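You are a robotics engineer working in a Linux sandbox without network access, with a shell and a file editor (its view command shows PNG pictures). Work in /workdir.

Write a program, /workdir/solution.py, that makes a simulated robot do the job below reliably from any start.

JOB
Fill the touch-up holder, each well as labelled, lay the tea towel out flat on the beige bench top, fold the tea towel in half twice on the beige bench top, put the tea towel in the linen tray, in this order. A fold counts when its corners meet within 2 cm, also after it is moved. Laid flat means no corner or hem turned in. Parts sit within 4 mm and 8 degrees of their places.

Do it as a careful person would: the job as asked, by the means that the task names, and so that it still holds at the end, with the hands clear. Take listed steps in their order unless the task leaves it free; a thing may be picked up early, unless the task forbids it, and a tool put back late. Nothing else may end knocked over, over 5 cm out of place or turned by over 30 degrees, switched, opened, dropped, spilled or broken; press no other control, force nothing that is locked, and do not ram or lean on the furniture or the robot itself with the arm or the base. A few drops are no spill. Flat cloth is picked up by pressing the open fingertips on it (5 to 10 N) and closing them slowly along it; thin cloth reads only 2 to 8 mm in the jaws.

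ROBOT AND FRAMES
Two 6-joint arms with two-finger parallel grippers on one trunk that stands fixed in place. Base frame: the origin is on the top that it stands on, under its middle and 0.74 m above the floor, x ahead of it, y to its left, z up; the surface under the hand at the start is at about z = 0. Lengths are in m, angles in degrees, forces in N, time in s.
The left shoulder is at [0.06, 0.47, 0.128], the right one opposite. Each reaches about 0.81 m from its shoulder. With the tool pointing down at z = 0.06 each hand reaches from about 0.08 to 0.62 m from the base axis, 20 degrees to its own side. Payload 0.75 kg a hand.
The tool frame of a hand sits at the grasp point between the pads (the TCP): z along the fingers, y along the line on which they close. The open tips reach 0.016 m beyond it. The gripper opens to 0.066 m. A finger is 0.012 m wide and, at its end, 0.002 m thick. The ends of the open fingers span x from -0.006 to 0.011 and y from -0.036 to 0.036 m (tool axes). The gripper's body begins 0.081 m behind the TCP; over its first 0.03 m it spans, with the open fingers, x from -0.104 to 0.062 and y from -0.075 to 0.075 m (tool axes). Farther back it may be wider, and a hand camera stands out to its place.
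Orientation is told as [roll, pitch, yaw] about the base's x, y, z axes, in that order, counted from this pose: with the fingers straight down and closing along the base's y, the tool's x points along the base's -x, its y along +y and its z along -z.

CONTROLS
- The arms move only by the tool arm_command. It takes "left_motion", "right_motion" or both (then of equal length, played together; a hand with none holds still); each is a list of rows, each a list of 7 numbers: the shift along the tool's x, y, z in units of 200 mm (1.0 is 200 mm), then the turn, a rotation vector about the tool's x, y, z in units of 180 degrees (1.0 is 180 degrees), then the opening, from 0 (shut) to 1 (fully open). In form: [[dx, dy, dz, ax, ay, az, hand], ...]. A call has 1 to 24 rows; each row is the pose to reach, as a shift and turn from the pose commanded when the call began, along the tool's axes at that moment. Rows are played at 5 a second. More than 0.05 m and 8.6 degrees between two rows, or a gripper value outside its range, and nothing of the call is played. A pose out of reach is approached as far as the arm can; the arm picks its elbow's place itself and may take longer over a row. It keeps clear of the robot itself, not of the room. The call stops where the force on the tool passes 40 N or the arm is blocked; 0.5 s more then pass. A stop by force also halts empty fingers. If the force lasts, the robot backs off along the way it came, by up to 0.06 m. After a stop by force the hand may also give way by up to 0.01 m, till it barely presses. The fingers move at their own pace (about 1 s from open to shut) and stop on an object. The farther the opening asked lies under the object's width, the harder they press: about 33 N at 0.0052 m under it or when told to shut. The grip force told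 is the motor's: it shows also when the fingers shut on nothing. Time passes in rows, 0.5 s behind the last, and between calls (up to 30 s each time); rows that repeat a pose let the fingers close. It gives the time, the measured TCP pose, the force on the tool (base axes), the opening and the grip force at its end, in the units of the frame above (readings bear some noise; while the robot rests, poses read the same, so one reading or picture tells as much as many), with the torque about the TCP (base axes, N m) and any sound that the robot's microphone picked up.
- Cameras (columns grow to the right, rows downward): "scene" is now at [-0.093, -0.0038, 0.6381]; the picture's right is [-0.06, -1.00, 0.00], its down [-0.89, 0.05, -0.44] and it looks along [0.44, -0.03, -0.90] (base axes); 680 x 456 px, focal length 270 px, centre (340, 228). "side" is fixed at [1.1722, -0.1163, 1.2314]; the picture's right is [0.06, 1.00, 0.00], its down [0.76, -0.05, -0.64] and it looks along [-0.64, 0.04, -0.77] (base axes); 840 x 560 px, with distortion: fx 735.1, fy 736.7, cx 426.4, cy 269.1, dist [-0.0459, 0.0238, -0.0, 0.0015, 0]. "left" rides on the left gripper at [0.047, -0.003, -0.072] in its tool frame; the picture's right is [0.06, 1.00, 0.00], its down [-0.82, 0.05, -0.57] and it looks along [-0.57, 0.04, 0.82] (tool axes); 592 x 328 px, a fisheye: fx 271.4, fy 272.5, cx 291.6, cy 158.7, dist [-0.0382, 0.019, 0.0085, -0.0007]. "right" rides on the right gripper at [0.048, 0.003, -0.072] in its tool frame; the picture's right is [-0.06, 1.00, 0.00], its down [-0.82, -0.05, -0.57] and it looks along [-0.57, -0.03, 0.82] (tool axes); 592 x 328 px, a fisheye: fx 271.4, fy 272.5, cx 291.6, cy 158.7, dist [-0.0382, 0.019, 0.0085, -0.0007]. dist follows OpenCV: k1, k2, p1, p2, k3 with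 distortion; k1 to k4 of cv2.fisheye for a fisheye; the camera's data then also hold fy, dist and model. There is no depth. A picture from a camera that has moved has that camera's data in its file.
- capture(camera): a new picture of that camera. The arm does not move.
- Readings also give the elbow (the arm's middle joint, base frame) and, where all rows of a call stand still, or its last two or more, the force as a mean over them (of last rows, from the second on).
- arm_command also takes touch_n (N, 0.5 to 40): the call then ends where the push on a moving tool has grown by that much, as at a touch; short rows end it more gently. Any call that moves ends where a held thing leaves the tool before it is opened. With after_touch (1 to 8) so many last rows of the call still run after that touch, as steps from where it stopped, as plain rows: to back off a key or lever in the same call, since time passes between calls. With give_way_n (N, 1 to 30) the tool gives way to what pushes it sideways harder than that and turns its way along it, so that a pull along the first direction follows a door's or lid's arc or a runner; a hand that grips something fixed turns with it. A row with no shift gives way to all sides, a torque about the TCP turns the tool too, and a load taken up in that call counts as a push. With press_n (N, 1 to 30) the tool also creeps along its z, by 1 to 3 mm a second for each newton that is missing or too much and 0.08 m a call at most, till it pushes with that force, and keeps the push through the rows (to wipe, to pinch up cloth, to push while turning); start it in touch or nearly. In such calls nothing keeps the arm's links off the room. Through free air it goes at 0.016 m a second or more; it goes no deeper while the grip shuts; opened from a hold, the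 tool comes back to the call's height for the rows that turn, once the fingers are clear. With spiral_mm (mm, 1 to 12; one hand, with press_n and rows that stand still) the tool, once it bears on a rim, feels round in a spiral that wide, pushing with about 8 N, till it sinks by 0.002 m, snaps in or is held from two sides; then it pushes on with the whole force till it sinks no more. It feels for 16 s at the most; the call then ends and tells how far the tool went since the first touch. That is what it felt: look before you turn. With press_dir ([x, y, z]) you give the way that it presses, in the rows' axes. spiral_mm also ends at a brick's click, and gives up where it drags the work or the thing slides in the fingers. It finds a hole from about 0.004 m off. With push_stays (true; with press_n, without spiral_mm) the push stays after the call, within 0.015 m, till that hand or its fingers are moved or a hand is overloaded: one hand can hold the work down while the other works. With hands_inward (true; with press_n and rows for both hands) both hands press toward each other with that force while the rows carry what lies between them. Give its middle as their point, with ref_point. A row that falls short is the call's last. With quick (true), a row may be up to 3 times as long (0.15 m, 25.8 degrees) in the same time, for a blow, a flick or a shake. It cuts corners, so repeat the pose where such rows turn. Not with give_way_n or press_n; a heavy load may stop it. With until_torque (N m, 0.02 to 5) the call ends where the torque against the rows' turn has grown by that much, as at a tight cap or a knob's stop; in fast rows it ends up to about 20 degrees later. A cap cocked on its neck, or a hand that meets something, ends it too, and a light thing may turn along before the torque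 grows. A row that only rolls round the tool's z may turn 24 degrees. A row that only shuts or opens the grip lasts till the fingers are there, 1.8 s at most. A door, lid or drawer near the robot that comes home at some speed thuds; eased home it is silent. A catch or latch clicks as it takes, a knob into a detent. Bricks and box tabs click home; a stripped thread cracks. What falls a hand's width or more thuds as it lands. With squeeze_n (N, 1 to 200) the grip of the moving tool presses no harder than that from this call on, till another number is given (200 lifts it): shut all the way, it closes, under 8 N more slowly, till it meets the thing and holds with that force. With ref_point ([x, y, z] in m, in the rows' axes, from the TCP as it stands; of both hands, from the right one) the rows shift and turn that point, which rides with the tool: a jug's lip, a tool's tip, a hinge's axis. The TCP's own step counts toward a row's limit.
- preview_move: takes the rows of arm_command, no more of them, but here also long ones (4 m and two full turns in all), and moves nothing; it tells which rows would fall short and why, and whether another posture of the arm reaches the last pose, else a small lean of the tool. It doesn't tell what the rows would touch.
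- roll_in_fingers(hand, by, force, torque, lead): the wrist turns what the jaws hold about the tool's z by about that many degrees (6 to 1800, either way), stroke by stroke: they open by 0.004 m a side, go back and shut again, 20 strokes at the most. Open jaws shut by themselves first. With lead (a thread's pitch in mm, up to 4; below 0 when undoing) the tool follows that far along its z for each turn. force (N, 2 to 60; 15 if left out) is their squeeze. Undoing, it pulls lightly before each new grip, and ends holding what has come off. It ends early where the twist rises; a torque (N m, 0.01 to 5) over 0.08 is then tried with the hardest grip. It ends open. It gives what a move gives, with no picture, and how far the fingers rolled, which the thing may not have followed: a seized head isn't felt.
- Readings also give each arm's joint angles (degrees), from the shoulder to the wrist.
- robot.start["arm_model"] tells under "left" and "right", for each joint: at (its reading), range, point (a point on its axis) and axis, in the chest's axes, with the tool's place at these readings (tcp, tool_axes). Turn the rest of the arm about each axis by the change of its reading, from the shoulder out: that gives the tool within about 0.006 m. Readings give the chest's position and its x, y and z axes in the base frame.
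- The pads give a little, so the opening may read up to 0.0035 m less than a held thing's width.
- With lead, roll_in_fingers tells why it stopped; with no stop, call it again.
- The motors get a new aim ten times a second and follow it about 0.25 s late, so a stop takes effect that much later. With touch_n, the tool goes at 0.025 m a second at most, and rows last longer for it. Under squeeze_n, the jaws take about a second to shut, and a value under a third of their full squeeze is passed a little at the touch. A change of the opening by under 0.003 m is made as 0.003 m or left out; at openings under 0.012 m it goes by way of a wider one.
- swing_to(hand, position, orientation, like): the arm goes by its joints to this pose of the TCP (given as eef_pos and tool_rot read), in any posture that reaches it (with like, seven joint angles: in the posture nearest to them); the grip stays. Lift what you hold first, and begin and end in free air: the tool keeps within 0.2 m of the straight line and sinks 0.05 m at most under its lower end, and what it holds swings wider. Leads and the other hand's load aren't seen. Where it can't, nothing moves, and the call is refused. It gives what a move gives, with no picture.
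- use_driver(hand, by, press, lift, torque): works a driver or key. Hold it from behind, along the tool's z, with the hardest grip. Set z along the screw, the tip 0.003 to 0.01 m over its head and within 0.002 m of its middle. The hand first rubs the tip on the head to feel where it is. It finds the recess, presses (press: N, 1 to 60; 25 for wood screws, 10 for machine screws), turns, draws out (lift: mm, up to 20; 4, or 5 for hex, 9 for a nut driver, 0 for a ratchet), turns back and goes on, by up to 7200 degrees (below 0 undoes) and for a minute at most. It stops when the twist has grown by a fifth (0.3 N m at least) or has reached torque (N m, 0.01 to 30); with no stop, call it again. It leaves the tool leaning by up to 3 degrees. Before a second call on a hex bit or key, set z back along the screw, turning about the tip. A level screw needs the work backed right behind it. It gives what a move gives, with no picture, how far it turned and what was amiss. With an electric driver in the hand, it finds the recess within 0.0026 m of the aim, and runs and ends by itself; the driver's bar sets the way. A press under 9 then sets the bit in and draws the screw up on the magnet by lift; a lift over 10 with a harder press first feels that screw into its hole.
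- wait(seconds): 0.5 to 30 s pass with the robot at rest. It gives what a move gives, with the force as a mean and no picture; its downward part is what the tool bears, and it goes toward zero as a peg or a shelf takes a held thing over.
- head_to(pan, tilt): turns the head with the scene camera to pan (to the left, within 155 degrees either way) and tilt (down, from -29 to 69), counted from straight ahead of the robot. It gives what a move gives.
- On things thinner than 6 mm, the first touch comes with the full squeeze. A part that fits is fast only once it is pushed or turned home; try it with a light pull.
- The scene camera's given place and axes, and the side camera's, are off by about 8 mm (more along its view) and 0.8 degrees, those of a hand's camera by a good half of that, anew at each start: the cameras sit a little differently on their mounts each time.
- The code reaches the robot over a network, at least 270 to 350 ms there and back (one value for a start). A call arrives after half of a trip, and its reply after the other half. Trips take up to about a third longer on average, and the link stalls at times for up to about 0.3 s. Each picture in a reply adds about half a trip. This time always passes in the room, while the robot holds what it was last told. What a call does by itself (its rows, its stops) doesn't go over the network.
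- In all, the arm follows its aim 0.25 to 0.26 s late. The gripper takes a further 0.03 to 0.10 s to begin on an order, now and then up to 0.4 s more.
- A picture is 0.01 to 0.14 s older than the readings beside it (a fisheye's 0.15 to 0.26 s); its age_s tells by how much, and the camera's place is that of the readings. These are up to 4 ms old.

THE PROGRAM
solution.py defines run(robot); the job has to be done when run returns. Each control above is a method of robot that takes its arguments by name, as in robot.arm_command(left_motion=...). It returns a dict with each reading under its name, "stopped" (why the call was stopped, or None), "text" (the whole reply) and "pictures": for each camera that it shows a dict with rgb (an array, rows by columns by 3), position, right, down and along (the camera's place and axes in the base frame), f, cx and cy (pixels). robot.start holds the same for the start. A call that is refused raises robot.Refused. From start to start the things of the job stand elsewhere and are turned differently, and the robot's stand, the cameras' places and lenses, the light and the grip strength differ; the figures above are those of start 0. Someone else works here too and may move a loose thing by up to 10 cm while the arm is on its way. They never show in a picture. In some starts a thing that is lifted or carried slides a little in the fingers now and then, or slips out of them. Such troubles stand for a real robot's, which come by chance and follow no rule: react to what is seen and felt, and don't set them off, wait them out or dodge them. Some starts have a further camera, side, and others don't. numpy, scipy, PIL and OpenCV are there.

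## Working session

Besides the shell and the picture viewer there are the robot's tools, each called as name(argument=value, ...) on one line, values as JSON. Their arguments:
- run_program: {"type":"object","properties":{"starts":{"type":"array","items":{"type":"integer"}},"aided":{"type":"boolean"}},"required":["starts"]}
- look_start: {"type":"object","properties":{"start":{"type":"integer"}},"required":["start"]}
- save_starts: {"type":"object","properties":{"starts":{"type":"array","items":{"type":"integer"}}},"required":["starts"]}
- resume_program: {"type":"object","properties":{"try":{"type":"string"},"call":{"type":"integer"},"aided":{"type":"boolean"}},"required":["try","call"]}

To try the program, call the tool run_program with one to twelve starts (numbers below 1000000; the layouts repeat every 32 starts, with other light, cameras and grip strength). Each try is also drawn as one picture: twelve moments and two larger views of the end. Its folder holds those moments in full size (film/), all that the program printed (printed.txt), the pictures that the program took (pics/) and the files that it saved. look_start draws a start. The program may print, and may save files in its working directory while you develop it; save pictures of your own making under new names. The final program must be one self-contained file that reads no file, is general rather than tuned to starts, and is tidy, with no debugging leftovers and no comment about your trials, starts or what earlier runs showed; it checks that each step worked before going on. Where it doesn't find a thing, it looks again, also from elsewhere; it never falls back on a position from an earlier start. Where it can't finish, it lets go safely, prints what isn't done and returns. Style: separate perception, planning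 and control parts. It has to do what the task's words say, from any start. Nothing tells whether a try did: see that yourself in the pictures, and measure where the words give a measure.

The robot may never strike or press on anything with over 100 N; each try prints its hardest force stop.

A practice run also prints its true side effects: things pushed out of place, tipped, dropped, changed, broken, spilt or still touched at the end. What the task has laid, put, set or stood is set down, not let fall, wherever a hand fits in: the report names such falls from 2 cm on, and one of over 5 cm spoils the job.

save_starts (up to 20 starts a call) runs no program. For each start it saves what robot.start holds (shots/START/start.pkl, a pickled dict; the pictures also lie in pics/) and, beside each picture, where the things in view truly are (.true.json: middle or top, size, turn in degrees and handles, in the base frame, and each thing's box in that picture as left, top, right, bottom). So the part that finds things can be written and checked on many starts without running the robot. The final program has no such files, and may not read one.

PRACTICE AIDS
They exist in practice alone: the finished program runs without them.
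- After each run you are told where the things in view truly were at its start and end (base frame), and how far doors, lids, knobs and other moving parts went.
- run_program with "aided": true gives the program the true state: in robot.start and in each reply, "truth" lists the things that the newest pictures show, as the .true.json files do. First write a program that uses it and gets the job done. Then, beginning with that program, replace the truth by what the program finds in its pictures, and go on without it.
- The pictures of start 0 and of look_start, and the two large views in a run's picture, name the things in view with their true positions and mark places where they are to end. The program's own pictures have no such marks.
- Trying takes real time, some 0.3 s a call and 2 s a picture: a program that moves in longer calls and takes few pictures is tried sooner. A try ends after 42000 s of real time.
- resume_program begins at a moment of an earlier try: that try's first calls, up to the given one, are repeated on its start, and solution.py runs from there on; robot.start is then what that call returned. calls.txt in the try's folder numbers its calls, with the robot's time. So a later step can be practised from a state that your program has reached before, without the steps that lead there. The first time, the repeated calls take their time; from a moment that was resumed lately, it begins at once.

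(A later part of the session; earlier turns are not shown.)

run_program(starts=[100,101,102,103,104,105,106,107,108,109,110,111], aided=false)

```text
start 100: the program ran to its end; ended at 1266 s after 651 calls; force stops 0; side effects: none; picture: runs/102_start100/film.png
truly, at the start (base frame, m): cleaner bottle middle [0.008, 0.17, 0.053], turned 158.0 degrees; swab tube middle [0.282, 0.316, 0.043], turned -105.0 degrees; cavity paint pot middle [0.232, 0.186, 0.03], turned 63.0 degrees; primer pot middle [0.127, 0.177, 0.03], turned 26.0 degrees; thinner bottle middle [0.001, 0.243, 0.04], turned -125.0 degrees; polish jar middle [0.157, 0.246, 0.028], turned -24.0 degrees; grease pot middle [0.183, 0.332, 0.028], turned 124.0 degrees; brush tube middle [0.287, 0.401, 0.043], turned -156.0 degrees; sanding paste pot middle [0.252, 0.121, 0.028], turned 142.0 degrees; tea towel middle [0.357, -0.031, 0.021], its own corners [[0.348, -0.075, 0.001], [0.274, -0.137, 0.011], [0.374, 0.029, 0.001], [0.479, -0.057, 0.004]], 25% lying open; beige bench top top [0.21, -0.02, 0.0], turned 90.0 degrees; tray top [0.36, -0.415, 0.004], turned 90.0 degrees; touch-up holder middle [0.425, 0.32, 0.016], turned 90.0 degrees
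truly, at the end (base frame, m): cleaner bottle middle [0.359, 0.259, 0.059], turned -146.0 degrees; swab tube middle [0.358, 0.321, 0.049], turned -97.0 degrees; cavity paint pot middle [0.359, 0.38, 0.036], turned 105.0 degrees; primer pot middle [0.419, 0.26, 0.036], turned 73.0 degrees; thinner bottle middle [0.42, 0.319, 0.046], turned -62.0 degrees; polish jar middle [0.419, 0.38, 0.034], turned 30.0 degrees; grease pot middle [0.479, 0.26, 0.034], turned 147.0 degrees; brush tube middle [0.482, 0.32, 0.049], turned -159.0 degrees; sanding paste pot middle [0.479, 0.38, 0.034], turned -169.0 degrees; tea towel middle [0.349, -0.411, 0.008], its own corners [[0.452, -0.338, 0.008], [0.45, -0.341, 0.012], [0.446, -0.341, 0.005], [0.447, -0.343, 0.006]], 26% lying open; beige bench top top [0.21, -0.02, 0.0], turned 90.0 degrees; tray top [0.36, -0.415, 0.004], turned 90.0 degrees; linen tray middle [0.36, -0.415, 0.015], turned 90.0 degrees; touch-up holder middle [0.425, 0.32, 0.016], turned 90.0 degrees
Opening the towel up.
Taking the towel anew, as an arm was stopped with the towel.
Opening the towel up.
Laying the towel out by its far hem.
Taking the towel anew, as the towel slipped out of one hand.
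Opening the towel up.
Laying the towel out by its far hem.
Laying the towel out by its near hem.
The towel lies flat; folding it.
The first fold is even; folding again.
The second fold is even; taking the towel to the tray.
Done: the holder is filled, and the towel lies folded twice in the tray.

start 101: the program ran to its end; ended at 886 s after 488 calls; force stops 0; side effects: none; picture: runs/102_start101/film.png
truly, at the start (base frame, m): cleaner bottle middle [0.265, 0.239, 0.053], turned -168.0 degrees; swab tube middle [0.37, 0.133, 0.043], turned -118.0 degrees; cavity paint pot middle [0.185, 0.39, 0.03], turned -130.0 degrees; primer pot middle [0.161, 0.203, 0.03], turned 80.0 degrees; thinner bottle middle [0.29, 0.44, 0.04], turned 102.0 degrees; polish jar middle [0.396, 0.464, 0.028], turned 33.0 degrees; grease pot middle [0.107, 0.23, 0.028], turned 76.0 degrees; brush tube middle [0.179, -0.008, 0.043], turned 44.0 degrees; sanding paste pot middle [0.322, 0.331, 0.028], turned -79.0 degrees; tea towel middle [0.433, -0.066, 0.023], its own corners [[0.423, -0.116, 0.001], [0.322, -0.143, 0.014], [0.436, -0.033, 0.001], [0.556, -0.102, 0.005]], 24% lying open; beige bench top top [0.26, -0.07, 0.0], turned 90.0 degrees; tray top [0.41, -0.465, 0.004], turned 90.0 degrees; touch-up holder middle [0.475, 0.27, 0.016], turned 90.0 degrees
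truly, at the end (base frame, m): cleaner bottle middle [0.408, 0.21, 0.059], turned -167.0 degrees; swab tube middle [0.408, 0.27, 0.049], turned -101.0 degrees; cavity paint pot middle [0.41, 0.329, 0.036], turned -120.0 degrees; primer pot middle [0.47, 0.21, 0.036], turned 116.0 degrees; thinner bottle middle [0.47, 0.269, 0.046], turned 63.0 degrees; polish jar middle [0.469, 0.33, 0.034], turned 15.0 degrees; grease pot middle [0.531, 0.209, 0.034], turned 116.0 degrees; brush tube middle [0.53, 0.271, 0.049], turned 98.0 degrees; sanding paste pot middle [0.532, 0.33, 0.034], turned -69.0 degrees; tea towel middle [0.402, -0.465, 0.007], its own corners [[0.507, -0.393, 0.01], [0.508, -0.393, 0.009], [0.504, -0.396, 0.007], [0.502, -0.397, 0.005]], 26% lying open; beige bench top top [0.26, -0.07, 0.0], turned 90.0 degrees; tray top [0.41, -0.465, 0.004], turned 90.0 degrees; linen tray middle [0.41, -0.465, 0.015], turned 90.0 degrees; steel parts dish middle [0.12, 0.76, 0.191], turned 90.0 degrees; touch-up holder middle [0.475, 0.27, 0.016], turned 90.0 degrees
Opening the towel up.
Laying the towel out by its far hem.
The towel lies flat; folding it.
The first fold is even; folding again.
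The second fold is even; taking the towel to the tray.
Done: the holder is filled, and the towel lies folded twice in the tray.

start 102: the program ran to its end; ended at 2883 s after 1441 calls; force stops 0; side effects: none; picture: runs/102_start102/film.png
truly, at the start (base frame, m): cleaner bottle middle [0.166, 0.2, 0.053], turned 84.0 degrees; swab tube middle [0.026, 0.322, 0.043], turned -158.0 degrees; cavity paint pot middle [0.213, 0.382, 0.03], turned 27.0 degrees; primer pot middle [0.274, 0.161, 0.03], turned 171.0 degrees; thinner bottle middle [0.231, 0.075, 0.04], turned -110.0 degrees; polish jar middle [0.317, 0.379, 0.028], turned 93.0 degrees; grease pot middle [0.114, 0.053, 0.028], turned 139.0 degrees; brush tube middle [0.086, 0.175, 0.043], turned 164.0 degrees; sanding paste pot middle [0.102, -0.012, 0.028], turned -157.0 degrees; tea towel middle [0.348, -0.089, 0.021], its own corners [[0.335, -0.161, 0.001], [0.218, -0.16, 0.018], [0.372, -0.018, 0.001], [0.457, -0.139, 0.005]], 25% lying open; beige bench top top [0.21, -0.12, 0.0], turned 90.0 degrees; tray top [0.36, -0.515, 0.004], turned 90.0 degrees; touch-up holder middle [0.425, 0.22, 0.016], turned 90.0 degrees; linen tray middle [0.36, -0.515, 0.015], turned 90.0 degrees
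truly, at the end (base frame, m): cleaner bottle middle [0.358, 0.162, 0.059], turned 107.0 degrees; swab tube middle [0.358, 0.22, 0.049], turned -95.0 degrees; cavity paint pot middle [0.357, 0.28, 0.036], turned 24.0 degrees; primer pot middle [0.419, 0.161, 0.036], turned -174.0 degrees; thinner bottle middle [0.419, 0.222, 0.046], turned -88.0 degrees; polish jar middle [0.418, 0.28, 0.034], turned 80.0 degrees; grease pot middle [0.48, 0.162, 0.034], turned -176.0 degrees; brush tube middle [0.479, 0.22, 0.049], turned -152.0 degrees; sanding paste pot middle [0.48, 0.279, 0.034], turned -132.0 degrees; tea towel middle [0.356, -0.509, 0.008], its own corners [[0.46, -0.441, 0.009], [0.453, -0.442, 0.005], [0.459, -0.438, 0.013], [0.462, -0.439, 0.01]], 26% lying open; beige bench top top [0.21, -0.12, 0.0], turned 90.0 degrees; tray top [0.36, -0.515, 0.004], turned 90.0 degrees; linen tray middle [0.36, -0.515, 0.015], turned 90.0 degrees; steel parts dish middle [0.07, 0.71, 0.191], turned 90.0 degrees; touch-up holder middle [0.425, 0.22, 0.016], turned 90.0 degrees
Opening the towel up.
Taking the towel anew, as an arm was stopped with the towel.
Opening the towel up.
Laying the towel out by its far hem.
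Laying the towel out by its near hem.
Laying the towel out by its far hem.
Laying the towel out by its near hem.
The towel lies flat; folding it.
The first fold is even; folding again.
The layers do not lie on each other: the piece measures 0.231 by 0.153 m.
Opening the towel up.
Opening the towel up.
Laying the towel out by its far hem.
Laying the towel out by its near hem.
Laying the towel out by its far hem.
Laying the towel out by its far hem.
Opening the towel up.
Laying the towel out by its far hem.
The towel lies flat; folding it.
The first fold is even; folding again.
Taking the towel anew, as the fold's line was not pinched evenly and through all layers.
The first fold is even; folding again.
Taking the towel anew, as the fold's line was not pinched evenly and through all layers.
The first fold is even; folding again.
The second fold is even; taking the towel to the tray.
Done: the holder is filled, and the towel lies folded twice in the tray.

start 103: the program ran to its end; ended at 1871 s after 971 calls; force stops 0; side effects: none; picture: runs/102_start103/film.png
truly, at the start (base frame, m): cleaner bottle middle [0.293, 0.388, 0.053], turned -68.0 degrees; swab tube middle [0.101, 0.235, 0.043], turned 93.0 degrees; cavity paint pot middle [0.083, 0.155, 0.03], turned -70.0 degrees; primer pot middle [0.203, 0.013, 0.03], turned -70.0 degrees; thinner bottle middle [0.215, 0.396, 0.04], turned -59.0 degrees; polish jar middle [0.25, 0.205, 0.028], turned 74.0 degrees; grease pot middle [0.235, 0.129, 0.028], turned 59.0 degrees; brush tube middle [0.244, 0.271, 0.043], turned 21.0 degrees; sanding paste pot middle [0.325, 0.039, 0.028], turned -9.0 degrees; tea towel middle [0.472, -0.05, 0.021], its own corners [[0.459, -0.111, 0.001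], [0.347, -0.127, 0.012], [0.517, 0.038, 0.001], [0.585, -0.092, 0.008]], 26% lying open; beige bench top top [0.26, -0.07, 0.0], turned 90.0 degrees; tray top [0.41, -0.465, 0.004], turned 90.0 degrees; touch-up holder middle [0.475, 0.27, 0.016], turned 90.0 degrees; linen tray middle [0.41, -0.465, 0.015], turned 90.0 degrees
truly, at the end (base frame, m): cleaner bottle middle [0.408, 0.211, 0.059], turned -96.0 degrees; swab tube middle [0.408, 0.27, 0.049], turned 143.0 degrees; cavity paint pot middle [0.409, 0.33, 0.036], turned -6.0 degrees; primer pot middle [0.47, 0.21, 0.036], turned -29.0 degrees; thinner bottle middle [0.468, 0.27, 0.046], turned -79.0 degrees; polish jar middle [0.468, 0.331, 0.034], turned 108.0 degrees; grease pot middle [0.53, 0.21, 0.034], turned 95.0 degrees; brush tube middle [0.53, 0.271, 0.049], turned 46.0 degrees; sanding paste pot middle [0.53, 0.33, 0.034], turned 34.0 degrees; tea towel middle [0.397, -0.467, 0.008], its own corners [[0.499, -0.398, 0.013], [0.508, -0.401, 0.007], [0.498, -0.399, 0.008], [0.487, -0.398, 0.005]], 26% lying open; beige bench top top [0.26, -0.07, 0.0], turned 90.0 degrees; tray top [0.41, -0.466, 0.004], turned 90.0 degrees; linen tray middle [0.41, -0.466, 0.015], turned 90.0 degrees; steel parts dish middle [0.12, 0.76, 0.191], turned 90.0 degrees; touch-up holder middle [0.474, 0.271, 0.016], turned 90.0 degrees
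Opening the towel up.
Laying the towel out by its far hem.
Laying the towel out by its near hem.
The towel lies flat; folding it.
The first fold is even; folding again.
The second fold is even; taking the towel to the tray.
Opening the towel up.
Laying the towel out by its far hem.
Laying the towel out by its near hem.
The towel lies flat; folding it.
The first fold is even; folding again.
Taking the towel anew, as the fold's line was not pinched evenly and through all layers.
The first fold is even; folding again.
The second fold is even; taking the towel to the tray.
Done: the holder is filled, and the towel lies folded twice in the tray.

start 104: the program ran to its end; ended at 1853 s after 963 calls; force stops 0; side effects: none; picture: runs/102_start104/film.png
truly, at the start (base frame, m): cleaner bottle middle [0.243, 0.323, 0.053], turned -36.0 degrees; swab tube middle [0.128, 0.139, 0.043], turned 99.0 degrees; cavity paint pot middle [0.117, 0.065, 0.03], turned 96.0 degrees; primer pot middle [0.285, 0.392, 0.03], turned -152.0 degrees; thinner bottle middle [0.264, 0.249, 0.04], turned -107.0 degrees; polish jar middle [0.044, 0.3, 0.028], turned -55.0 degrees; grease pot middle [0.206, 0.132, 0.028], turned 176.0 degrees; brush tube middle [0.19, 0.264, 0.043], turned -178.0 degrees; sanding paste pot middle [0.122, 0.195, 0.028], turned 120.0 degrees; tea towel middle [0.323, -0.058, 0.024], its own corners [[0.309, -0.084, 0.001], [0.191, -0.098, 0.014], [0.359, 0.021, 0.001], [0.413, -0.126, 0.001]], 21% lying open; beige bench top top [0.21, -0.12, 0.0], turned 90.0 degrees; tray top [0.36, -0.515, 0.004], turned 90.0 degrees; touch-up holder middle [0.425, 0.22, 0.016], turned 90.0 degrees
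truly, at the end (base frame, m): cleaner bottle middle [0.358, 0.161, 0.059], turned -44.0 degrees; swab tube middle [0.359, 0.22, 0.049], turned 137.0 degrees; cavity paint pot middle [0.36, 0.279, 0.036], turned 146.0 degrees; primer pot middle [0.419, 0.161, 0.036], turned -168.0 degrees; thinner bottle middle [0.419, 0.22, 0.046], turned -114.0 degrees; polish jar middle [0.42, 0.28, 0.034], turned 12.0 degrees; grease pot middle [0.482, 0.16, 0.034], turned -164.0 degrees; brush tube middle [0.482, 0.22, 0.049], turned -131.0 degrees; sanding paste pot middle [0.48, 0.28, 0.034], turned 173.0 degrees; tea towel middle [0.347, -0.512, 0.007], its own corners [[0.442, -0.442, 0.005], [0.443, -0.442, 0.007], [0.449, -0.44, 0.008], [0.451, -0.442, 0.009]], 26% lying open; beige bench top top [0.21, -0.12, 0.0], turned 90.0 degrees; tray top [0.36, -0.515, 0.004], turned 90.0 degrees; linen tray middle [0.36, -0.515, 0.015], turned 90.0 degrees; steel parts dish middle [0.07, 0.71, 0.191], turned 90.0 degrees; touch-up holder middle [0.425, 0.22, 0.016], turned 90.0 degrees
Looking again, as the arm was stopped on its way.
Looking again, as the primer pot is not where it was.
Opening the towel up.
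Laying the towel out by its far hem.
Laying the towel out by its near hem.
The towel lies flat; folding it.
The first fold is even; folding again.
The second fold is even; taking the towel to the tray.
Taking the towel anew, as the folded towel was not taken by all its layers.
The layers do not lie on each other: the piece measures 0.222 by 0.168 m.
Opening the towel up.
Laying the towel out by its far hem.
Laying the towel out by its near hem.
The towel lies flat; folding it.
The first fold is even; folding again.
The second fold is even; taking the towel to the tray.
Done: the holder is filled, and the towel lies folded twice in the tray.

start 105: the program ran to its end; ended at 1560 s after 828 calls; force stops 0; side effects: none; picture: runs/102_start105/film.png
truly, at the start (base frame, m): cleaner bottle middle [0.091, 0.073, 0.053], turned 141.0 degrees; swab tube middle [0.074, 0.334, 0.043], turned 128.0 degrees; cavity paint pot middle [0.425, 0.112, 0.03], turned -153.0 degrees; primer pot middle [0.296, -0.014, 0.03], turned -115.0 degrees; thinner bottle middle [0.224, 0.413, 0.04], turned 46.0 degrees; polish jar middle [0.047, 0.162, 0.028], turned 143.0 degrees; grease pot middle [0.152, 0.224, 0.028], turned 68.0 degrees; brush tube middle [0.258, 0.205, 0.043], turned 160.0 degrees; sanding paste pot middle [0.225, 0.356, 0.028], turned 80.0 degrees; tea towel middle [0.454, -0.046, 0.021], its own corners [[0.408, -0.074, 0.001], [0.323, -0.093, 0.008], [0.502, 0.012, 0.001], [0.548, -0.118, 0.001]], 24% lying open; beige bench top top [0.26, -0.07, 0.0], turned 90.0 degrees; tray top [0.41, -0.465, 0.004], turned 90.0 degrees; touch-up holder middle [0.475, 0.27, 0.016], turned 90.0 degrees
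truly, at the end (base frame, m): cleaner bottle middle [0.409, 0.209, 0.059], turned -171.0 degrees; swab tube middle [0.408, 0.271, 0.049], turned 180.0 degrees; cavity paint pot middle [0.409, 0.33, 0.036], turned -130.0 degrees; primer pot middle [0.471, 0.21, 0.036], turned -44.0 degrees; thinner bottle middle [0.47, 0.27, 0.046], turned 18.0 degrees; polish jar middle [0.469, 0.33, 0.034], turned -145.0 degrees; grease pot middle [0.53, 0.21, 0.034], turned 107.0 degrees; brush tube middle [0.531, 0.269, 0.049], turned -170.0 degrees; sanding paste pot middle [0.532, 0.329, 0.034], turned 107.0 degrees; tea towel middle [0.395, -0.463, 0.007], its own corners [[0.497, -0.391, 0.015], [0.503, -0.394, 0.008], [0.495, -0.396, 0.007], [0.493, -0.397, 0.006]], 28% lying open; beige bench top top [0.26, -0.07, 0.0], turned 90.0 degrees; tray top [0.41, -0.465, 0.004], turned 90.0 degrees; linen tray middle [0.41, -0.465, 0.015], turned 90.0 degrees; steel parts dish middle [0.12, 0.76, 0.191], turned 90.0 degrees; touch-up holder middle [0.475, 0.27, 0.016], turned 90.0 degrees
Opening the towel up.
Laying the towel out by its far hem.
Laying the towel out by its near hem.
The towel lies flat; folding it.
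The layers do not lie on each other: the piece measures 0.446 by 0.145 m.
Opening the towel up.
Laying the towel out by its far hem.
Laying the towel out by its near hem.
The towel lies flat; folding it.
The first fold is even; folding again.
The second fold is even; taking the towel to the tray.
Done: the holder is filled, and the towel lies folded twice in the tray.

start 106: the program ran to its end; ended at 1322 s after 694 calls; force stops 0; side effects: none; picture: runs/102_start106/film.png
truly, at the start (base frame, m): cleaner bottle middle [0.312, 0.227, 0.053], turned 70.0 degrees; swab tube middle [0.367, 0.12, 0.043], turned 129.0 degrees; cavity paint pot middle [0.275, 0.372, 0.03], turned 27.0 degrees; primer pot middle [0.265, 0.078, 0.03], turned -104.0 degrees; thinner bottle middle [0.168, 0.205, 0.04], turned -105.0 degrees; polish jar middle [0.095, 0.173, 0.028], turned 10.0 degrees; grease pot middle [0.292, 0.158, 0.028], turned 115.0 degrees; brush tube middle [0.245, 0.245, 0.043], turned 54.0 degrees; sanding paste pot middle [0.127, 0.322, 0.028], turned 132.0 degrees; tea towel middle [0.447, -0.029, 0.022], its own corners [[0.426, -0.07, 0.001], [0.315, -0.083, 0.014], [0.471, 0.035, 0.001], [0.556, -0.083, 0.002]], 24% lying open; beige bench top top [0.26, -0.07, 0.0], turned 90.0 degrees; tray top [0.41, -0.465, 0.004], turned 90.0 degrees; touch-up holder middle [0.475, 0.27, 0.016], turned 90.0 degrees; linen tray middle [0.41, -0.465, 0.015], turned 90.0 degrees
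truly, at the end (base frame, m): cleaner bottle middle [0.408, 0.211, 0.059], turned 67.0 degrees; swab tube middle [0.408, 0.271, 0.049], turned 92.0 degrees; cavity paint pot middle [0.408, 0.329, 0.036], turned 11.0 degrees; primer pot middle [0.471, 0.21, 0.036], turned -70.0 degrees; thinner bottle middle [0.469, 0.27, 0.046], turned -81.0 degrees; polish jar middle [0.471, 0.329, 0.034], turned 82.0 degrees; grease pot middle [0.532, 0.21, 0.034], turned 148.0 degrees; brush tube middle [0.53, 0.269, 0.049], turned 82.0 degrees; sanding paste pot middle [0.532, 0.33, 0.034], turned -178.0 degrees; tea towel middle [0.401, -0.461, 0.008], its own corners [[0.502, -0.391, 0.016], [0.505, -0.394, 0.006], [0.501, -0.391, 0.006], [0.497, -0.394, 0.005]], 26% lying open; beige bench top top [0.26, -0.07, 0.0], turned 90.0 degrees; tray top [0.41, -0.465, 0.004], turned 90.0 degrees; linen tray middle [0.41, -0.465, 0.015], turned 90.0 degrees; touch-up holder middle [0.475, 0.27, 0.016], turned 90.0 degrees
Looking again, as the cavity paint pot is not where it was.
Looking again, as the cavity paint pot is not where it was.
Looking again, as the cavity paint pot is not where it was.
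Opening the towel up.
Laying the towel out by its far hem.
Laying the towel out by its near hem.
Laying the towel out by its far hem.
Laying the towel out by its near hem.
Laying the towel out by its far hem.
The towel lies flat; folding it.
The first fold is even; folding again.
The second fold is even; taking the towel to the tray.
Done: the holder is filled, and the towel lies folded twice in the tray.

start 107: the program ran to its end; ended at 1169 s after 633 calls; force stops 0; side effects: none; picture: runs/102_start107/film.png
truly, at the start (base frame, m): cleaner bottle middle [0.226, 0.046, 0.053], turned -74.0 degrees; swab tube middle [0.318, 0.048, 0.043], turned -103.0 degrees; cavity paint pot middle [0.371, 0.443, 0.03], turned 55.0 degrees; primer pot middle [0.212, 0.264, 0.03], turned 75.0 degrees; thinner bottle middle [0.102, 0.218, 0.04], turned 26.0 degrees; polish jar middle [0.221, 0.116, 0.028], turned -90.0 degrees; grease pot middle [0.267, 0.311, 0.028], turned 8.0 degrees; brush tube middle [0.328, 0.34, 0.043], turned 47.0 degrees; sanding paste pot middle [0.053, 0.324, 0.028], turned -57.0 degrees; tea towel middle [0.39, -0.061, 0.024], its own corners [[0.363, -0.093, 0.001], [0.305, -0.162, 0.017], [0.39, 0.015, 0.001], [0.512, -0.039, 0.002]], 22% lying open; beige bench top top [0.26, -0.07, 0.0], turned 90.0 degrees; tray top [0.41, -0.465, 0.004], turned 90.0 degrees; touch-up holder middle [0.475, 0.27, 0.016], turned 90.0 degrees
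truly, at the end (base frame, m): cleaner bottle middle [0.41, 0.21, 0.059], turned -52.0 degrees; swab tube middle [0.408, 0.27, 0.049], turned -74.0 degrees; cavity paint pot middle [0.41, 0.329, 0.036], turned 37.0 degrees; primer pot middle [0.469, 0.211, 0.036], turned 96.0 degrees; thinner bottle middle [0.47, 0.27, 0.046], turned 60.0 degrees; polish jar middle [0.471, 0.329, 0.034], turned -44.0 degrees; grease pot middle [0.53, 0.211, 0.034], turned -4.0 degrees; brush tube middle [0.53, 0.27, 0.049], turned 50.0 degrees; sanding paste pot middle [0.531, 0.329, 0.034], turned 18.0 degrees; tea towel middle [0.398, -0.465, 0.008], its own corners [[0.495, -0.39, 0.009], [0.505, -0.399, 0.008], [0.499, -0.398, 0.007], [0.498, -0.4, 0.005]], 27% lying open; beige bench top top [0.26, -0.07, 0.0], turned 90.0 degrees; tray top [0.41, -0.465, 0.004], turned 90.0 degrees; linen tray middle [0.41, -0.465, 0.015], turned 90.0 degrees; steel parts dish middle [0.12, 0.76, 0.191], turned 90.0 degrees; touch-up holder middle [0.475, 0.27, 0.016], turned 90.0 degrees
Opening the towel up.
Laying the towel out by its far hem.
Laying the towel out by its near hem.
Laying the towel out by its far hem.
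The towel lies flat; folding it.
The first fold is even; folding again.
The second fold is even; taking the towel to the tray.
Done: the holder is filled, and the towel lies folded twice in the tray.

start 108: the program ran to its end; ended at 1143 s after 602 calls; force stops 0; side effects: none; picture: runs/102_start108/film.png
truly, at the start (base frame, m): cleaner bottle middle [0.278, 0.198, 0.053], turned -26.0 degrees; swab tube middle [0.205, 0.117, 0.043], turned 102.0 degrees; cavity paint pot middle [0.044, 0.172, 0.03], turned -34.0 degrees; primer pot middle [0.297, 0.279, 0.03], turned 123.0 degrees; thinner bottle middle [0.292, 0.006, 0.04], turned -109.0 degrees; polish jar middle [0.073, 0.346, 0.028], turned -13.0 degrees; grease pot middle [0.097, 0.27, 0.028], turned -107.0 degrees; brush tube middle [0.221, 0.386, 0.043], turned 89.0 degrees; sanding paste pot middle [0.201, 0.464, 0.028], turned 146.0 degrees; tea towel middle [0.449, -0.078, 0.023], its own corners [[0.446, -0.103, 0.001], [0.33, -0.124, 0.013], [0.488, -0.009, 0.001], [0.555, -0.148, 0.001]], 23% lying open; beige bench top top [0.26, -0.07, 0.0], turned 90.0 degrees; tray top [0.41, -0.465, 0.004], turned 90.0 degrees; linen tray middle [0.41, -0.465, 0.015], turned 90.0 degrees; touch-up holder middle [0.475, 0.27, 0.016], turned 90.0 degrees
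truly, at the end (base frame, m): cleaner bottle middle [0.409, 0.21, 0.059], turned -22.0 degrees; swab tube middle [0.408, 0.27, 0.049], turned 140.0 degrees; cavity paint pot middle [0.41, 0.33, 0.036], turned 37.0 degrees; primer pot middle [0.47, 0.21, 0.036], turned 111.0 degrees; thinner bottle middle [0.471, 0.269, 0.046], turned -92.0 degrees; polish jar middle [0.471, 0.331, 0.034], turned 111.0 degrees; grease pot middle [0.53, 0.211, 0.034], turned -57.0 degrees; brush tube middle [0.53, 0.271, 0.049], turned 94.0 degrees; sanding paste pot middle [0.531, 0.33, 0.034], turned 123.0 degrees; tea towel middle [0.4, -0.464, 0.008], its own corners [[0.503, -0.391, 0.008], [0.499, -0.395, 0.01], [0.495, -0.396, 0.005], [0.5, -0.394, 0.007]], 27% lying open; beige bench top top [0.26, -0.07, 0.0], turned 90.0 degrees; tray top [0.41, -0.465, 0.004], turned 90.0 degrees; linen tray middle [0.41, -0.465, 0.015], turned 90.0 degrees; steel parts dish middle [0.12, 0.76, 0.191], turned 90.0 degrees; touch-up holder middle [0.475, 0.27, 0.016], turned 90.0 degrees
Looking again, as the primer pot is not where it was.
Opening the towel up.
Laying the towel out by its far hem.
Laying the towel out by its near hem.
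Laying the towel out by its far hem.
The towel lies flat; folding it.
The first fold is even; folding again.
The second fold is even; taking the towel to the tray.
Done: the holder is filled, and the towel lies folded twice in the tray.

start 109: the program ran to its end; ended at 1615 s after 797 calls; force stops 0; side effects: none; picture: runs/102_start109/film.png
truly, at the start (base frame, m): cleaner bottle middle [0.221, 0.163, 0.053], turned -88.0 degrees; swab tube middle [0.229, 0.391, 0.043], turned -85.0 degrees; cavity paint pot middle [0.124, 0.119, 0.03], turned -155.0 degrees; primer pot middle [0.228, 0.45, 0.03], turned -167.0 degrees; thinner bottle middle [0.308, 0.019, 0.04], turned 108.0 degrees; polish jar middle [0.307, 0.237, 0.028], turned -14.0 degrees; grease pot middle [0.135, 0.244, 0.028], turned 35.0 degrees; brush tube middle [0.204, 0.093, 0.043], turned 19.0 degrees; sanding paste pot middle [0.16, 0.323, 0.028], turned -24.0 degrees; tea towel middle [0.357, -0.1, 0.024], its own corners [[0.321, -0.141, 0.001], [0.281, -0.224, 0.026], [0.338, -0.034, 0.001], [0.476, -0.069, 0.001]], 22% lying open; beige bench top top [0.26, -0.07, 0.0], turned 90.0 degrees; tray top [0.41, -0.465, 0.004], turned 90.0 degrees; touch-up holder middle [0.475, 0.27, 0.016], turned 90.0 degrees
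truly, at the end (base frame, m): cleaner bottle middle [0.41, 0.21, 0.059], turned -73.0 degrees; swab tube middle [0.41, 0.27, 0.049], turned -89.0 degrees; cavity paint pot middle [0.408, 0.329, 0.036], turned -107.0 degrees; primer pot middle [0.47, 0.21, 0.036], turned 128.0 degrees; thinner bottle middle [0.469, 0.27, 0.046], turned 123.0 degrees; polish jar middle [0.471, 0.33, 0.034], turned 141.0 degrees; grease pot middle [0.531, 0.209, 0.034], turned 76.0 degrees; brush tube middle [0.53, 0.271, 0.049], turned 56.0 degrees; sanding paste pot middle [0.532, 0.33, 0.034], turned 15.0 degrees; tea towel middle [0.401, -0.466, 0.008], its own corners [[0.506, -0.4, 0.008], [0.506, -0.4, 0.014], [0.498, -0.394, 0.006], [0.501, -0.398, 0.008]], 26% lying open; beige bench top top [0.26, -0.07, 0.0], turned 90.0 degrees; tray top [0.41, -0.465, 0.004], turned 90.0 degrees; linen tray middle [0.41, -0.465, 0.015], turned 90.0 degrees; touch-up holder middle [0.475, 0.27, 0.016], turned 90.0 degrees
Looking again, as the polish jar is not where it was.
Opening the towel up.
Laying the towel out by its far hem.
Laying the towel out by its near hem.
Laying the towel out by its far hem.
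Laying the towel out by its near hem.
Taking the towel anew, as the towel slipped out of one hand.
Opening the towel up.
Laying the towel out by its far hem.
Laying the towel out by its near hem.
The towel lies flat; folding it.
The first fold is even; folding again.
The second fold is even; taking the towel to the tray.
Done: the holder is filled, and the towel lies folded twice in the tray.

start 110: the program ran to its end; ended at 1261 s after 657 calls; force stops 0; side effects: none; picture: runs/102_start110/film.png
truly, at the start (base frame, m): cleaner bottle middle [0.32, 0.397, 0.053], turned 34.0 degrees; swab tube middle [0.301, 0.153, 0.043], turned 113.0 degrees; cavity paint pot middle [0.035, 0.22, 0.03], turned 54.0 degrees; primer pot middle [0.203, 0.04, 0.03], turned 97.0 degrees; thinner bottle middle [0.16, 0.133, 0.04], turned -152.0 degrees; polish jar middle [0.123, 0.319, 0.028], turned 144.0 degrees; grease pot middle [0.307, 0.489, 0.028], turned 134.0 degrees; brush tube middle [0.282, 0.062, 0.043], turned 179.0 degrees; sanding paste pot middle [0.221, 0.253, 0.028], turned 63.0 degrees; tea towel middle [0.368, -0.026, 0.021], its own corners [[0.369, -0.072, 0.01], [0.291, -0.146, 0.012], [0.357, 0.051, 0.001], [0.501, -0.021, 0.013]], 27% lying open; beige bench top top [0.26, -0.02, 0.0], turned 90.0 degrees; tray top [0.41, -0.415, 0.004], turned 90.0 degrees; touch-up holder middle [0.475, 0.32, 0.016], turned 90.0 degrees
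truly, at the end (base frame, m): cleaner bottle middle [0.41, 0.259, 0.059], turned 8.0 degrees; swab tube middle [0.409, 0.319, 0.049], turned 143.0 degrees; cavity paint pot middle [0.408, 0.38, 0.036], turned 136.0 degrees; primer pot middle [0.469, 0.26, 0.036], turned -177.0 degrees; thinner bottle middle [0.47, 0.319, 0.046], turned -128.0 degrees; polish jar middle [0.469, 0.379, 0.034], turned -160.0 degrees; grease pot middle [0.531, 0.259, 0.034], turned 105.0 degrees; brush tube middle [0.53, 0.319, 0.049], turned -136.0 degrees; sanding paste pot middle [0.532, 0.38, 0.034], turned 108.0 degrees; tea towel middle [0.4, -0.415, 0.008], its own corners [[0.502, -0.343, 0.014], [0.506, -0.344, 0.007], [0.503, -0.351, 0.006], [0.499, -0.346, 0.005]], 27% lying open; beige bench top top [0.26, -0.02, 0.0], turned 90.0 degrees; tray top [0.41, -0.415, 0.004], turned 90.0 degrees; linen tray middle [0.41, -0.415, 0.015], turned 90.0 degrees; touch-up holder middle [0.475, 0.32, 0.016], turned 90.0 degrees; steel parts dish middle [0.12, 0.81, 0.191], turned 90.0 degrees
Opening the towel up.
Laying the towel out by its far hem.
Laying the towel out by its near hem.
Laying the towel out by its far hem.
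Laying the towel out by its near hem.
The towel lies flat; folding it.
The first fold is even; folding again.
The second fold is even; taking the towel to the tray.
Done: the holder is filled, and the towel lies folded twice in the tray.

start 111: the program ran to its end; ended at 998 s after 547 calls; force stops 0; side effects: none; picture: runs/102_start111/film.png
truly, at the start (base frame, m): cleaner bottle middle [0.177, -0.02, 0.053], turned -34.0 degrees; swab tube middle [0.328, 0.278, 0.043], turned 60.0 degrees; cavity paint pot middle [0.12, 0.24, 0.03], turned -26.0 degrees; primer pot middle [0.262, 0.058, 0.03], turned 150.0 degrees; thinner bottle middle [0.252, 0.294, 0.04], turned -163.0 degrees; polish jar middle [0.378, 0.136, 0.028], turned -122.0 degrees; grease pot middle [0.183, 0.323, 0.028], turned 57.0 degrees; brush tube middle [0.206, 0.142, 0.043], turned -165.0 degrees; sanding paste pot middle [0.077, 0.326, 0.028], turned 110.0 degrees; tea towel middle [0.358, -0.075, 0.023], its own corners [[0.304, -0.085, 0.001], [0.235, -0.115, 0.011], [0.438, -0.016, 0.001], [0.452, -0.162, 0.004]], 22% lying open; beige bench top top [0.26, -0.07, 0.0], turned 90.0 degrees; tray top [0.41, -0.465, 0.004], turned 90.0 degrees; touch-up holder middle [0.475, 0.27, 0.016], turned 90.0 degrees; linen tray middle [0.41, -0.465, 0.015], turned 90.0 degrees
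truly, at the end (base frame, m): cleaner bottle middle [0.408, 0.211, 0.059], turned -4.0 degrees; swab tube middle [0.407, 0.269, 0.049], turned 67.0 degrees; cavity paint pot middle [0.408, 0.33, 0.036], turned 27.0 degrees; primer pot middle [0.47, 0.209, 0.036], turned -179.0 degrees; thinner bottle middle [0.47, 0.27, 0.046], turned -177.0 degrees; polish jar middle [0.468, 0.331, 0.034], turned -95.0 degrees; grease pot middle [0.53, 0.209, 0.034], turned 42.0 degrees; brush tube middle [0.53, 0.271, 0.049], turned -122.0 degrees; sanding paste pot middle [0.53, 0.33, 0.034], turned 174.0 degrees; tea towel middle [0.402, -0.463, 0.008], its own corners [[0.506, -0.397, 0.01], [0.509, -0.398, 0.008], [0.502, -0.398, 0.007], [0.502, -0.395, 0.005]], 27% lying open; beige bench top top [0.26, -0.07, 0.0], turned 90.0 degrees; tray top [0.41, -0.465, 0.004], turned 90.0 degrees; linen tray middle [0.41, -0.465, 0.015], turned 90.0 degrees; touch-up holder middle [0.474, 0.27, 0.016], turned 90.0 degrees
Opening the towel up.
Laying the towel out by its far hem.
Laying the towel out by its near hem.
The towel lies flat; folding it.
The first fold is even; folding again.
The second fold is even; taking the towel to the tray.
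Done: the holder is filled, and the towel lies folded twice in the tray.
```

```bash
cd /workdir; cmp solution.py tmp/release_a.py && echo same; ls runs/102_start100; ls runs/102_start100/pics | head -8; ls runs/102_start100/pics | wc -l; sed -n '225,262p' runs/102_start100/calls.txt | cut -c1-230
```

```text
same
calls.txt
film
film.png
pics
printed.txt
solution.py
000_left.json
000_left.png
000_right.json
000_right.png
000_scene.json
000_scene.png
000_side.json
000_side.png
270
225 370.1 s capture
226 371.9 s arm_command
227 373.3 s arm_command
228 375.4 s arm_command
229 385.9 s arm_command
230 387.4 s arm_command
231 388.5 s swing_to
232 393.2 s arm_command
233 398.0 s arm_command
234 402.9 s wait
235 403.2 s capture
236 405.7 s arm_command
237 406.1 s capture
238 408.2 s arm_command
239 408.5 s capture
240 410.1 s arm_command
241 412.2 s arm_command
242 413.9 s arm_command
243 415.2 s arm_command
244 417.5 s arm_command
245 418.9 s arm_command
246 422.2 s arm_command
247 424.8 s arm_command
248 426.8 s arm_command
249 429.0 s arm_command
250 432.8 s arm_command
251 433.9 s swing_to
252 438.2 s arm_command
253 440.6 s arm_command
254 442.2 s arm_command
255 443.5 s arm_command
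256 445.4 s arm_command
257 446.7 s arm_command
258 450.2 s arm_command
259 450.6 s capture
260 454.7 s arm_command
261 455.0 s capture
262 457.2 s arm_command
```

View /workdir/runs/102_start103/film.png

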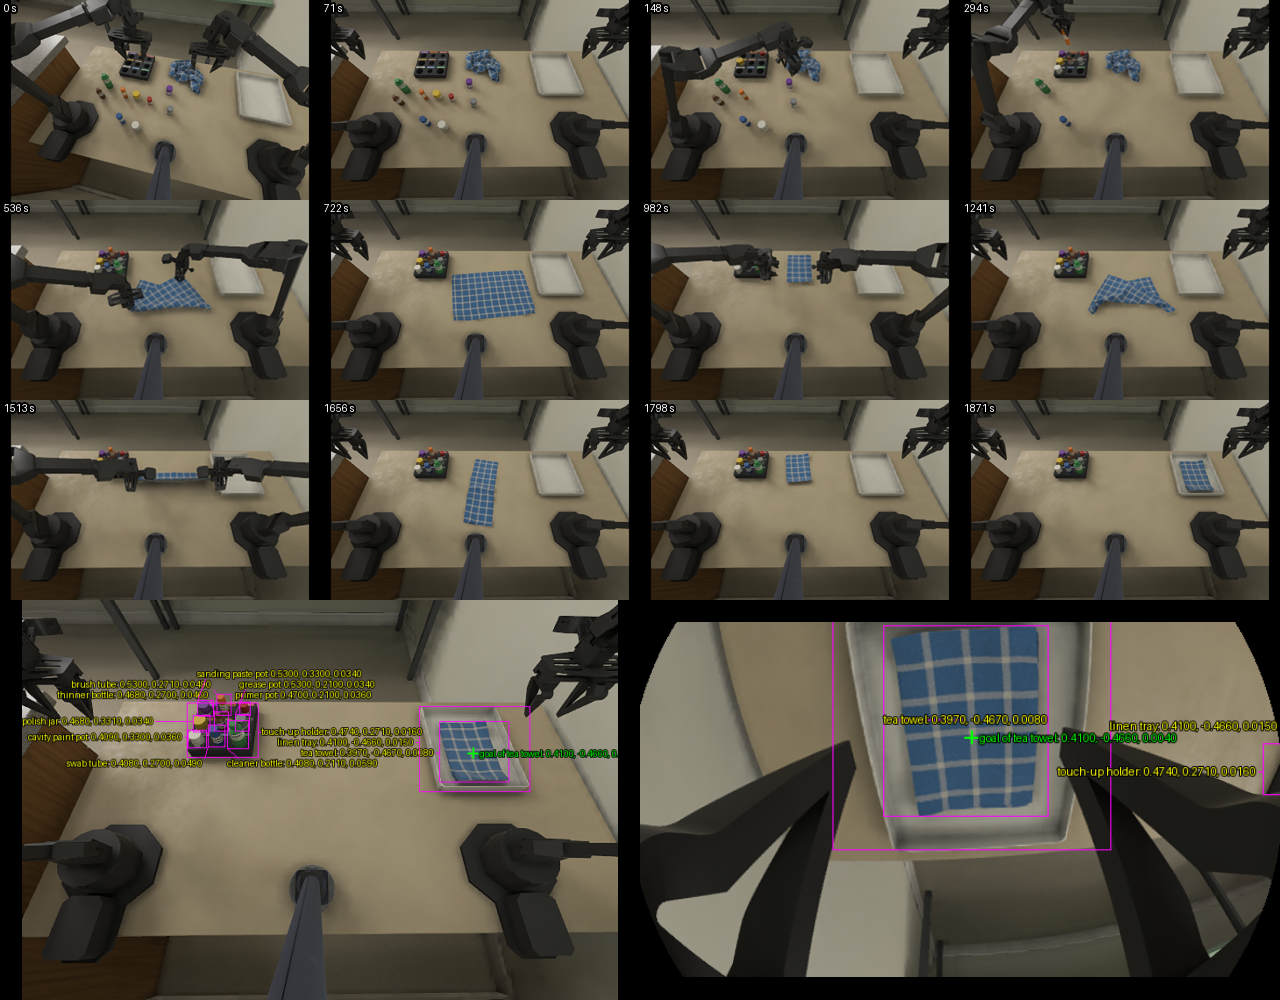

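```bash
cd /workdir/dev; cat > flat.py <<'E'
import glob,sys,cv2,numpy as np
ims=[]
for d in sorted(glob.glob('/workdir/runs/'+sys.argv[1])):
    rows=[]
    for f in sorted(glob.glob(d+'/pics/*_scene.png'),key=lambda f:int(f.split('/')[-1].split('_')[0])):
        im=cv2.imread(f); c=im[90:330,225:620].astype(int); m=((c[...,0]-c[...,2])>12).astype(np.uint8)
        m=cv2.morphologyEx(m,cv2.MORPH_CLOSE,np.ones((7,7))); n,l,st,ce=cv2.connectedComponentsWithStats(m)
        if n>1: i=1+st[1:,4].argmax(); rows.append((f,st[i,4],ce[i]+(225,90)))
    top=max(r[1] for r in rows); f,a,c=[r for r in rows if r[1]>0.7*top][-1]
    x,y=int(c[0]),int(c[1]); im=cv2.resize(cv2.imread(f)[y-72:y+72,x-115:x+115],None,fx=2,fy=2,interpolation=cv2.INTER_CUBIC)
    cv2.putText(im,d[-3:]+' '+f.split('/')[-1],(2,12),0,0.45,(0,0,255),1); ims.append(im)
ims+=[np.zeros_like(ims[0])]*(-len(ims)%3)
cv2.imwrite('/workdir/tmp/a.png',np.vstack([np.hstack(ims[i:i+3]) for i in range(0,len(ims),3)]))
E
python3 flat.py '102*' && python3 - <<'E'
import numpy as np
C={100:[[452,-338,8],[450,-341,12],[446,-341,5],[447,-343,6]],101:[[507,-393,10],[508,-393,9],[504,-396,7],[502,-397,5]],102:[[460,-441,9],[453,-442,5],[459,-438,13],[462,-439,10]],103:[[499,-398,13],[508,-401,7],[498,-399,8],[487,-398,5]],104:[[442,-442,5],[443,-442,7],[449,-440,8],[451,-442,9]],105:[[497,-391,15],[503,-394,8],[495,-396,7],[493,-397,6]],106:[[502,-391,16],[505,-394,6],[501,-391,6],[497,-394,5]],107:[[495,-390,9],[505,-399,8],[499,-398,7],[498,-400,5]],108:[[503,-391,8],[499,-395,10],[495,-396,5],[500,-394,7]],109:[[506,-400,8],[506,-400,14],[498,-394,6],[501,-398,8]],110:[[502,-343,14],[506,-344,7],[503,-351,6],[499,-346,5]],111:[[506,-397,10],[509,-398,8],[502,-398,7],[502,-395,5]]}
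for s,c in C.items():
    c=np.array(c);D=np.linalg.norm(c[:,None]-c,axis=-1);print(s,'fold pairs %.0f'%max(D[0,1],D[2,3],D[0,3],D[1,2]),'any two %.1f'%D.max())
E
```

```text
100 fold pairs 8 any two 8.1
101 fold pairs 8 any two 8.2
102 fold pairs 11 any two 10.8
103 fold pairs 14 any two 21.3
104 fold pairs 10 any two 9.8
105 fold pairs 12 any two 11.5
106 fold pairs 12 any two 12.4
107 fold pairs 13 any two 13.5
108 fold pairs 6 any two 9.9
109 fold pairs 13 any two 12.8
110 fold pairs 10 any two 11.4
111 fold pairs 7 any two 8.2
```

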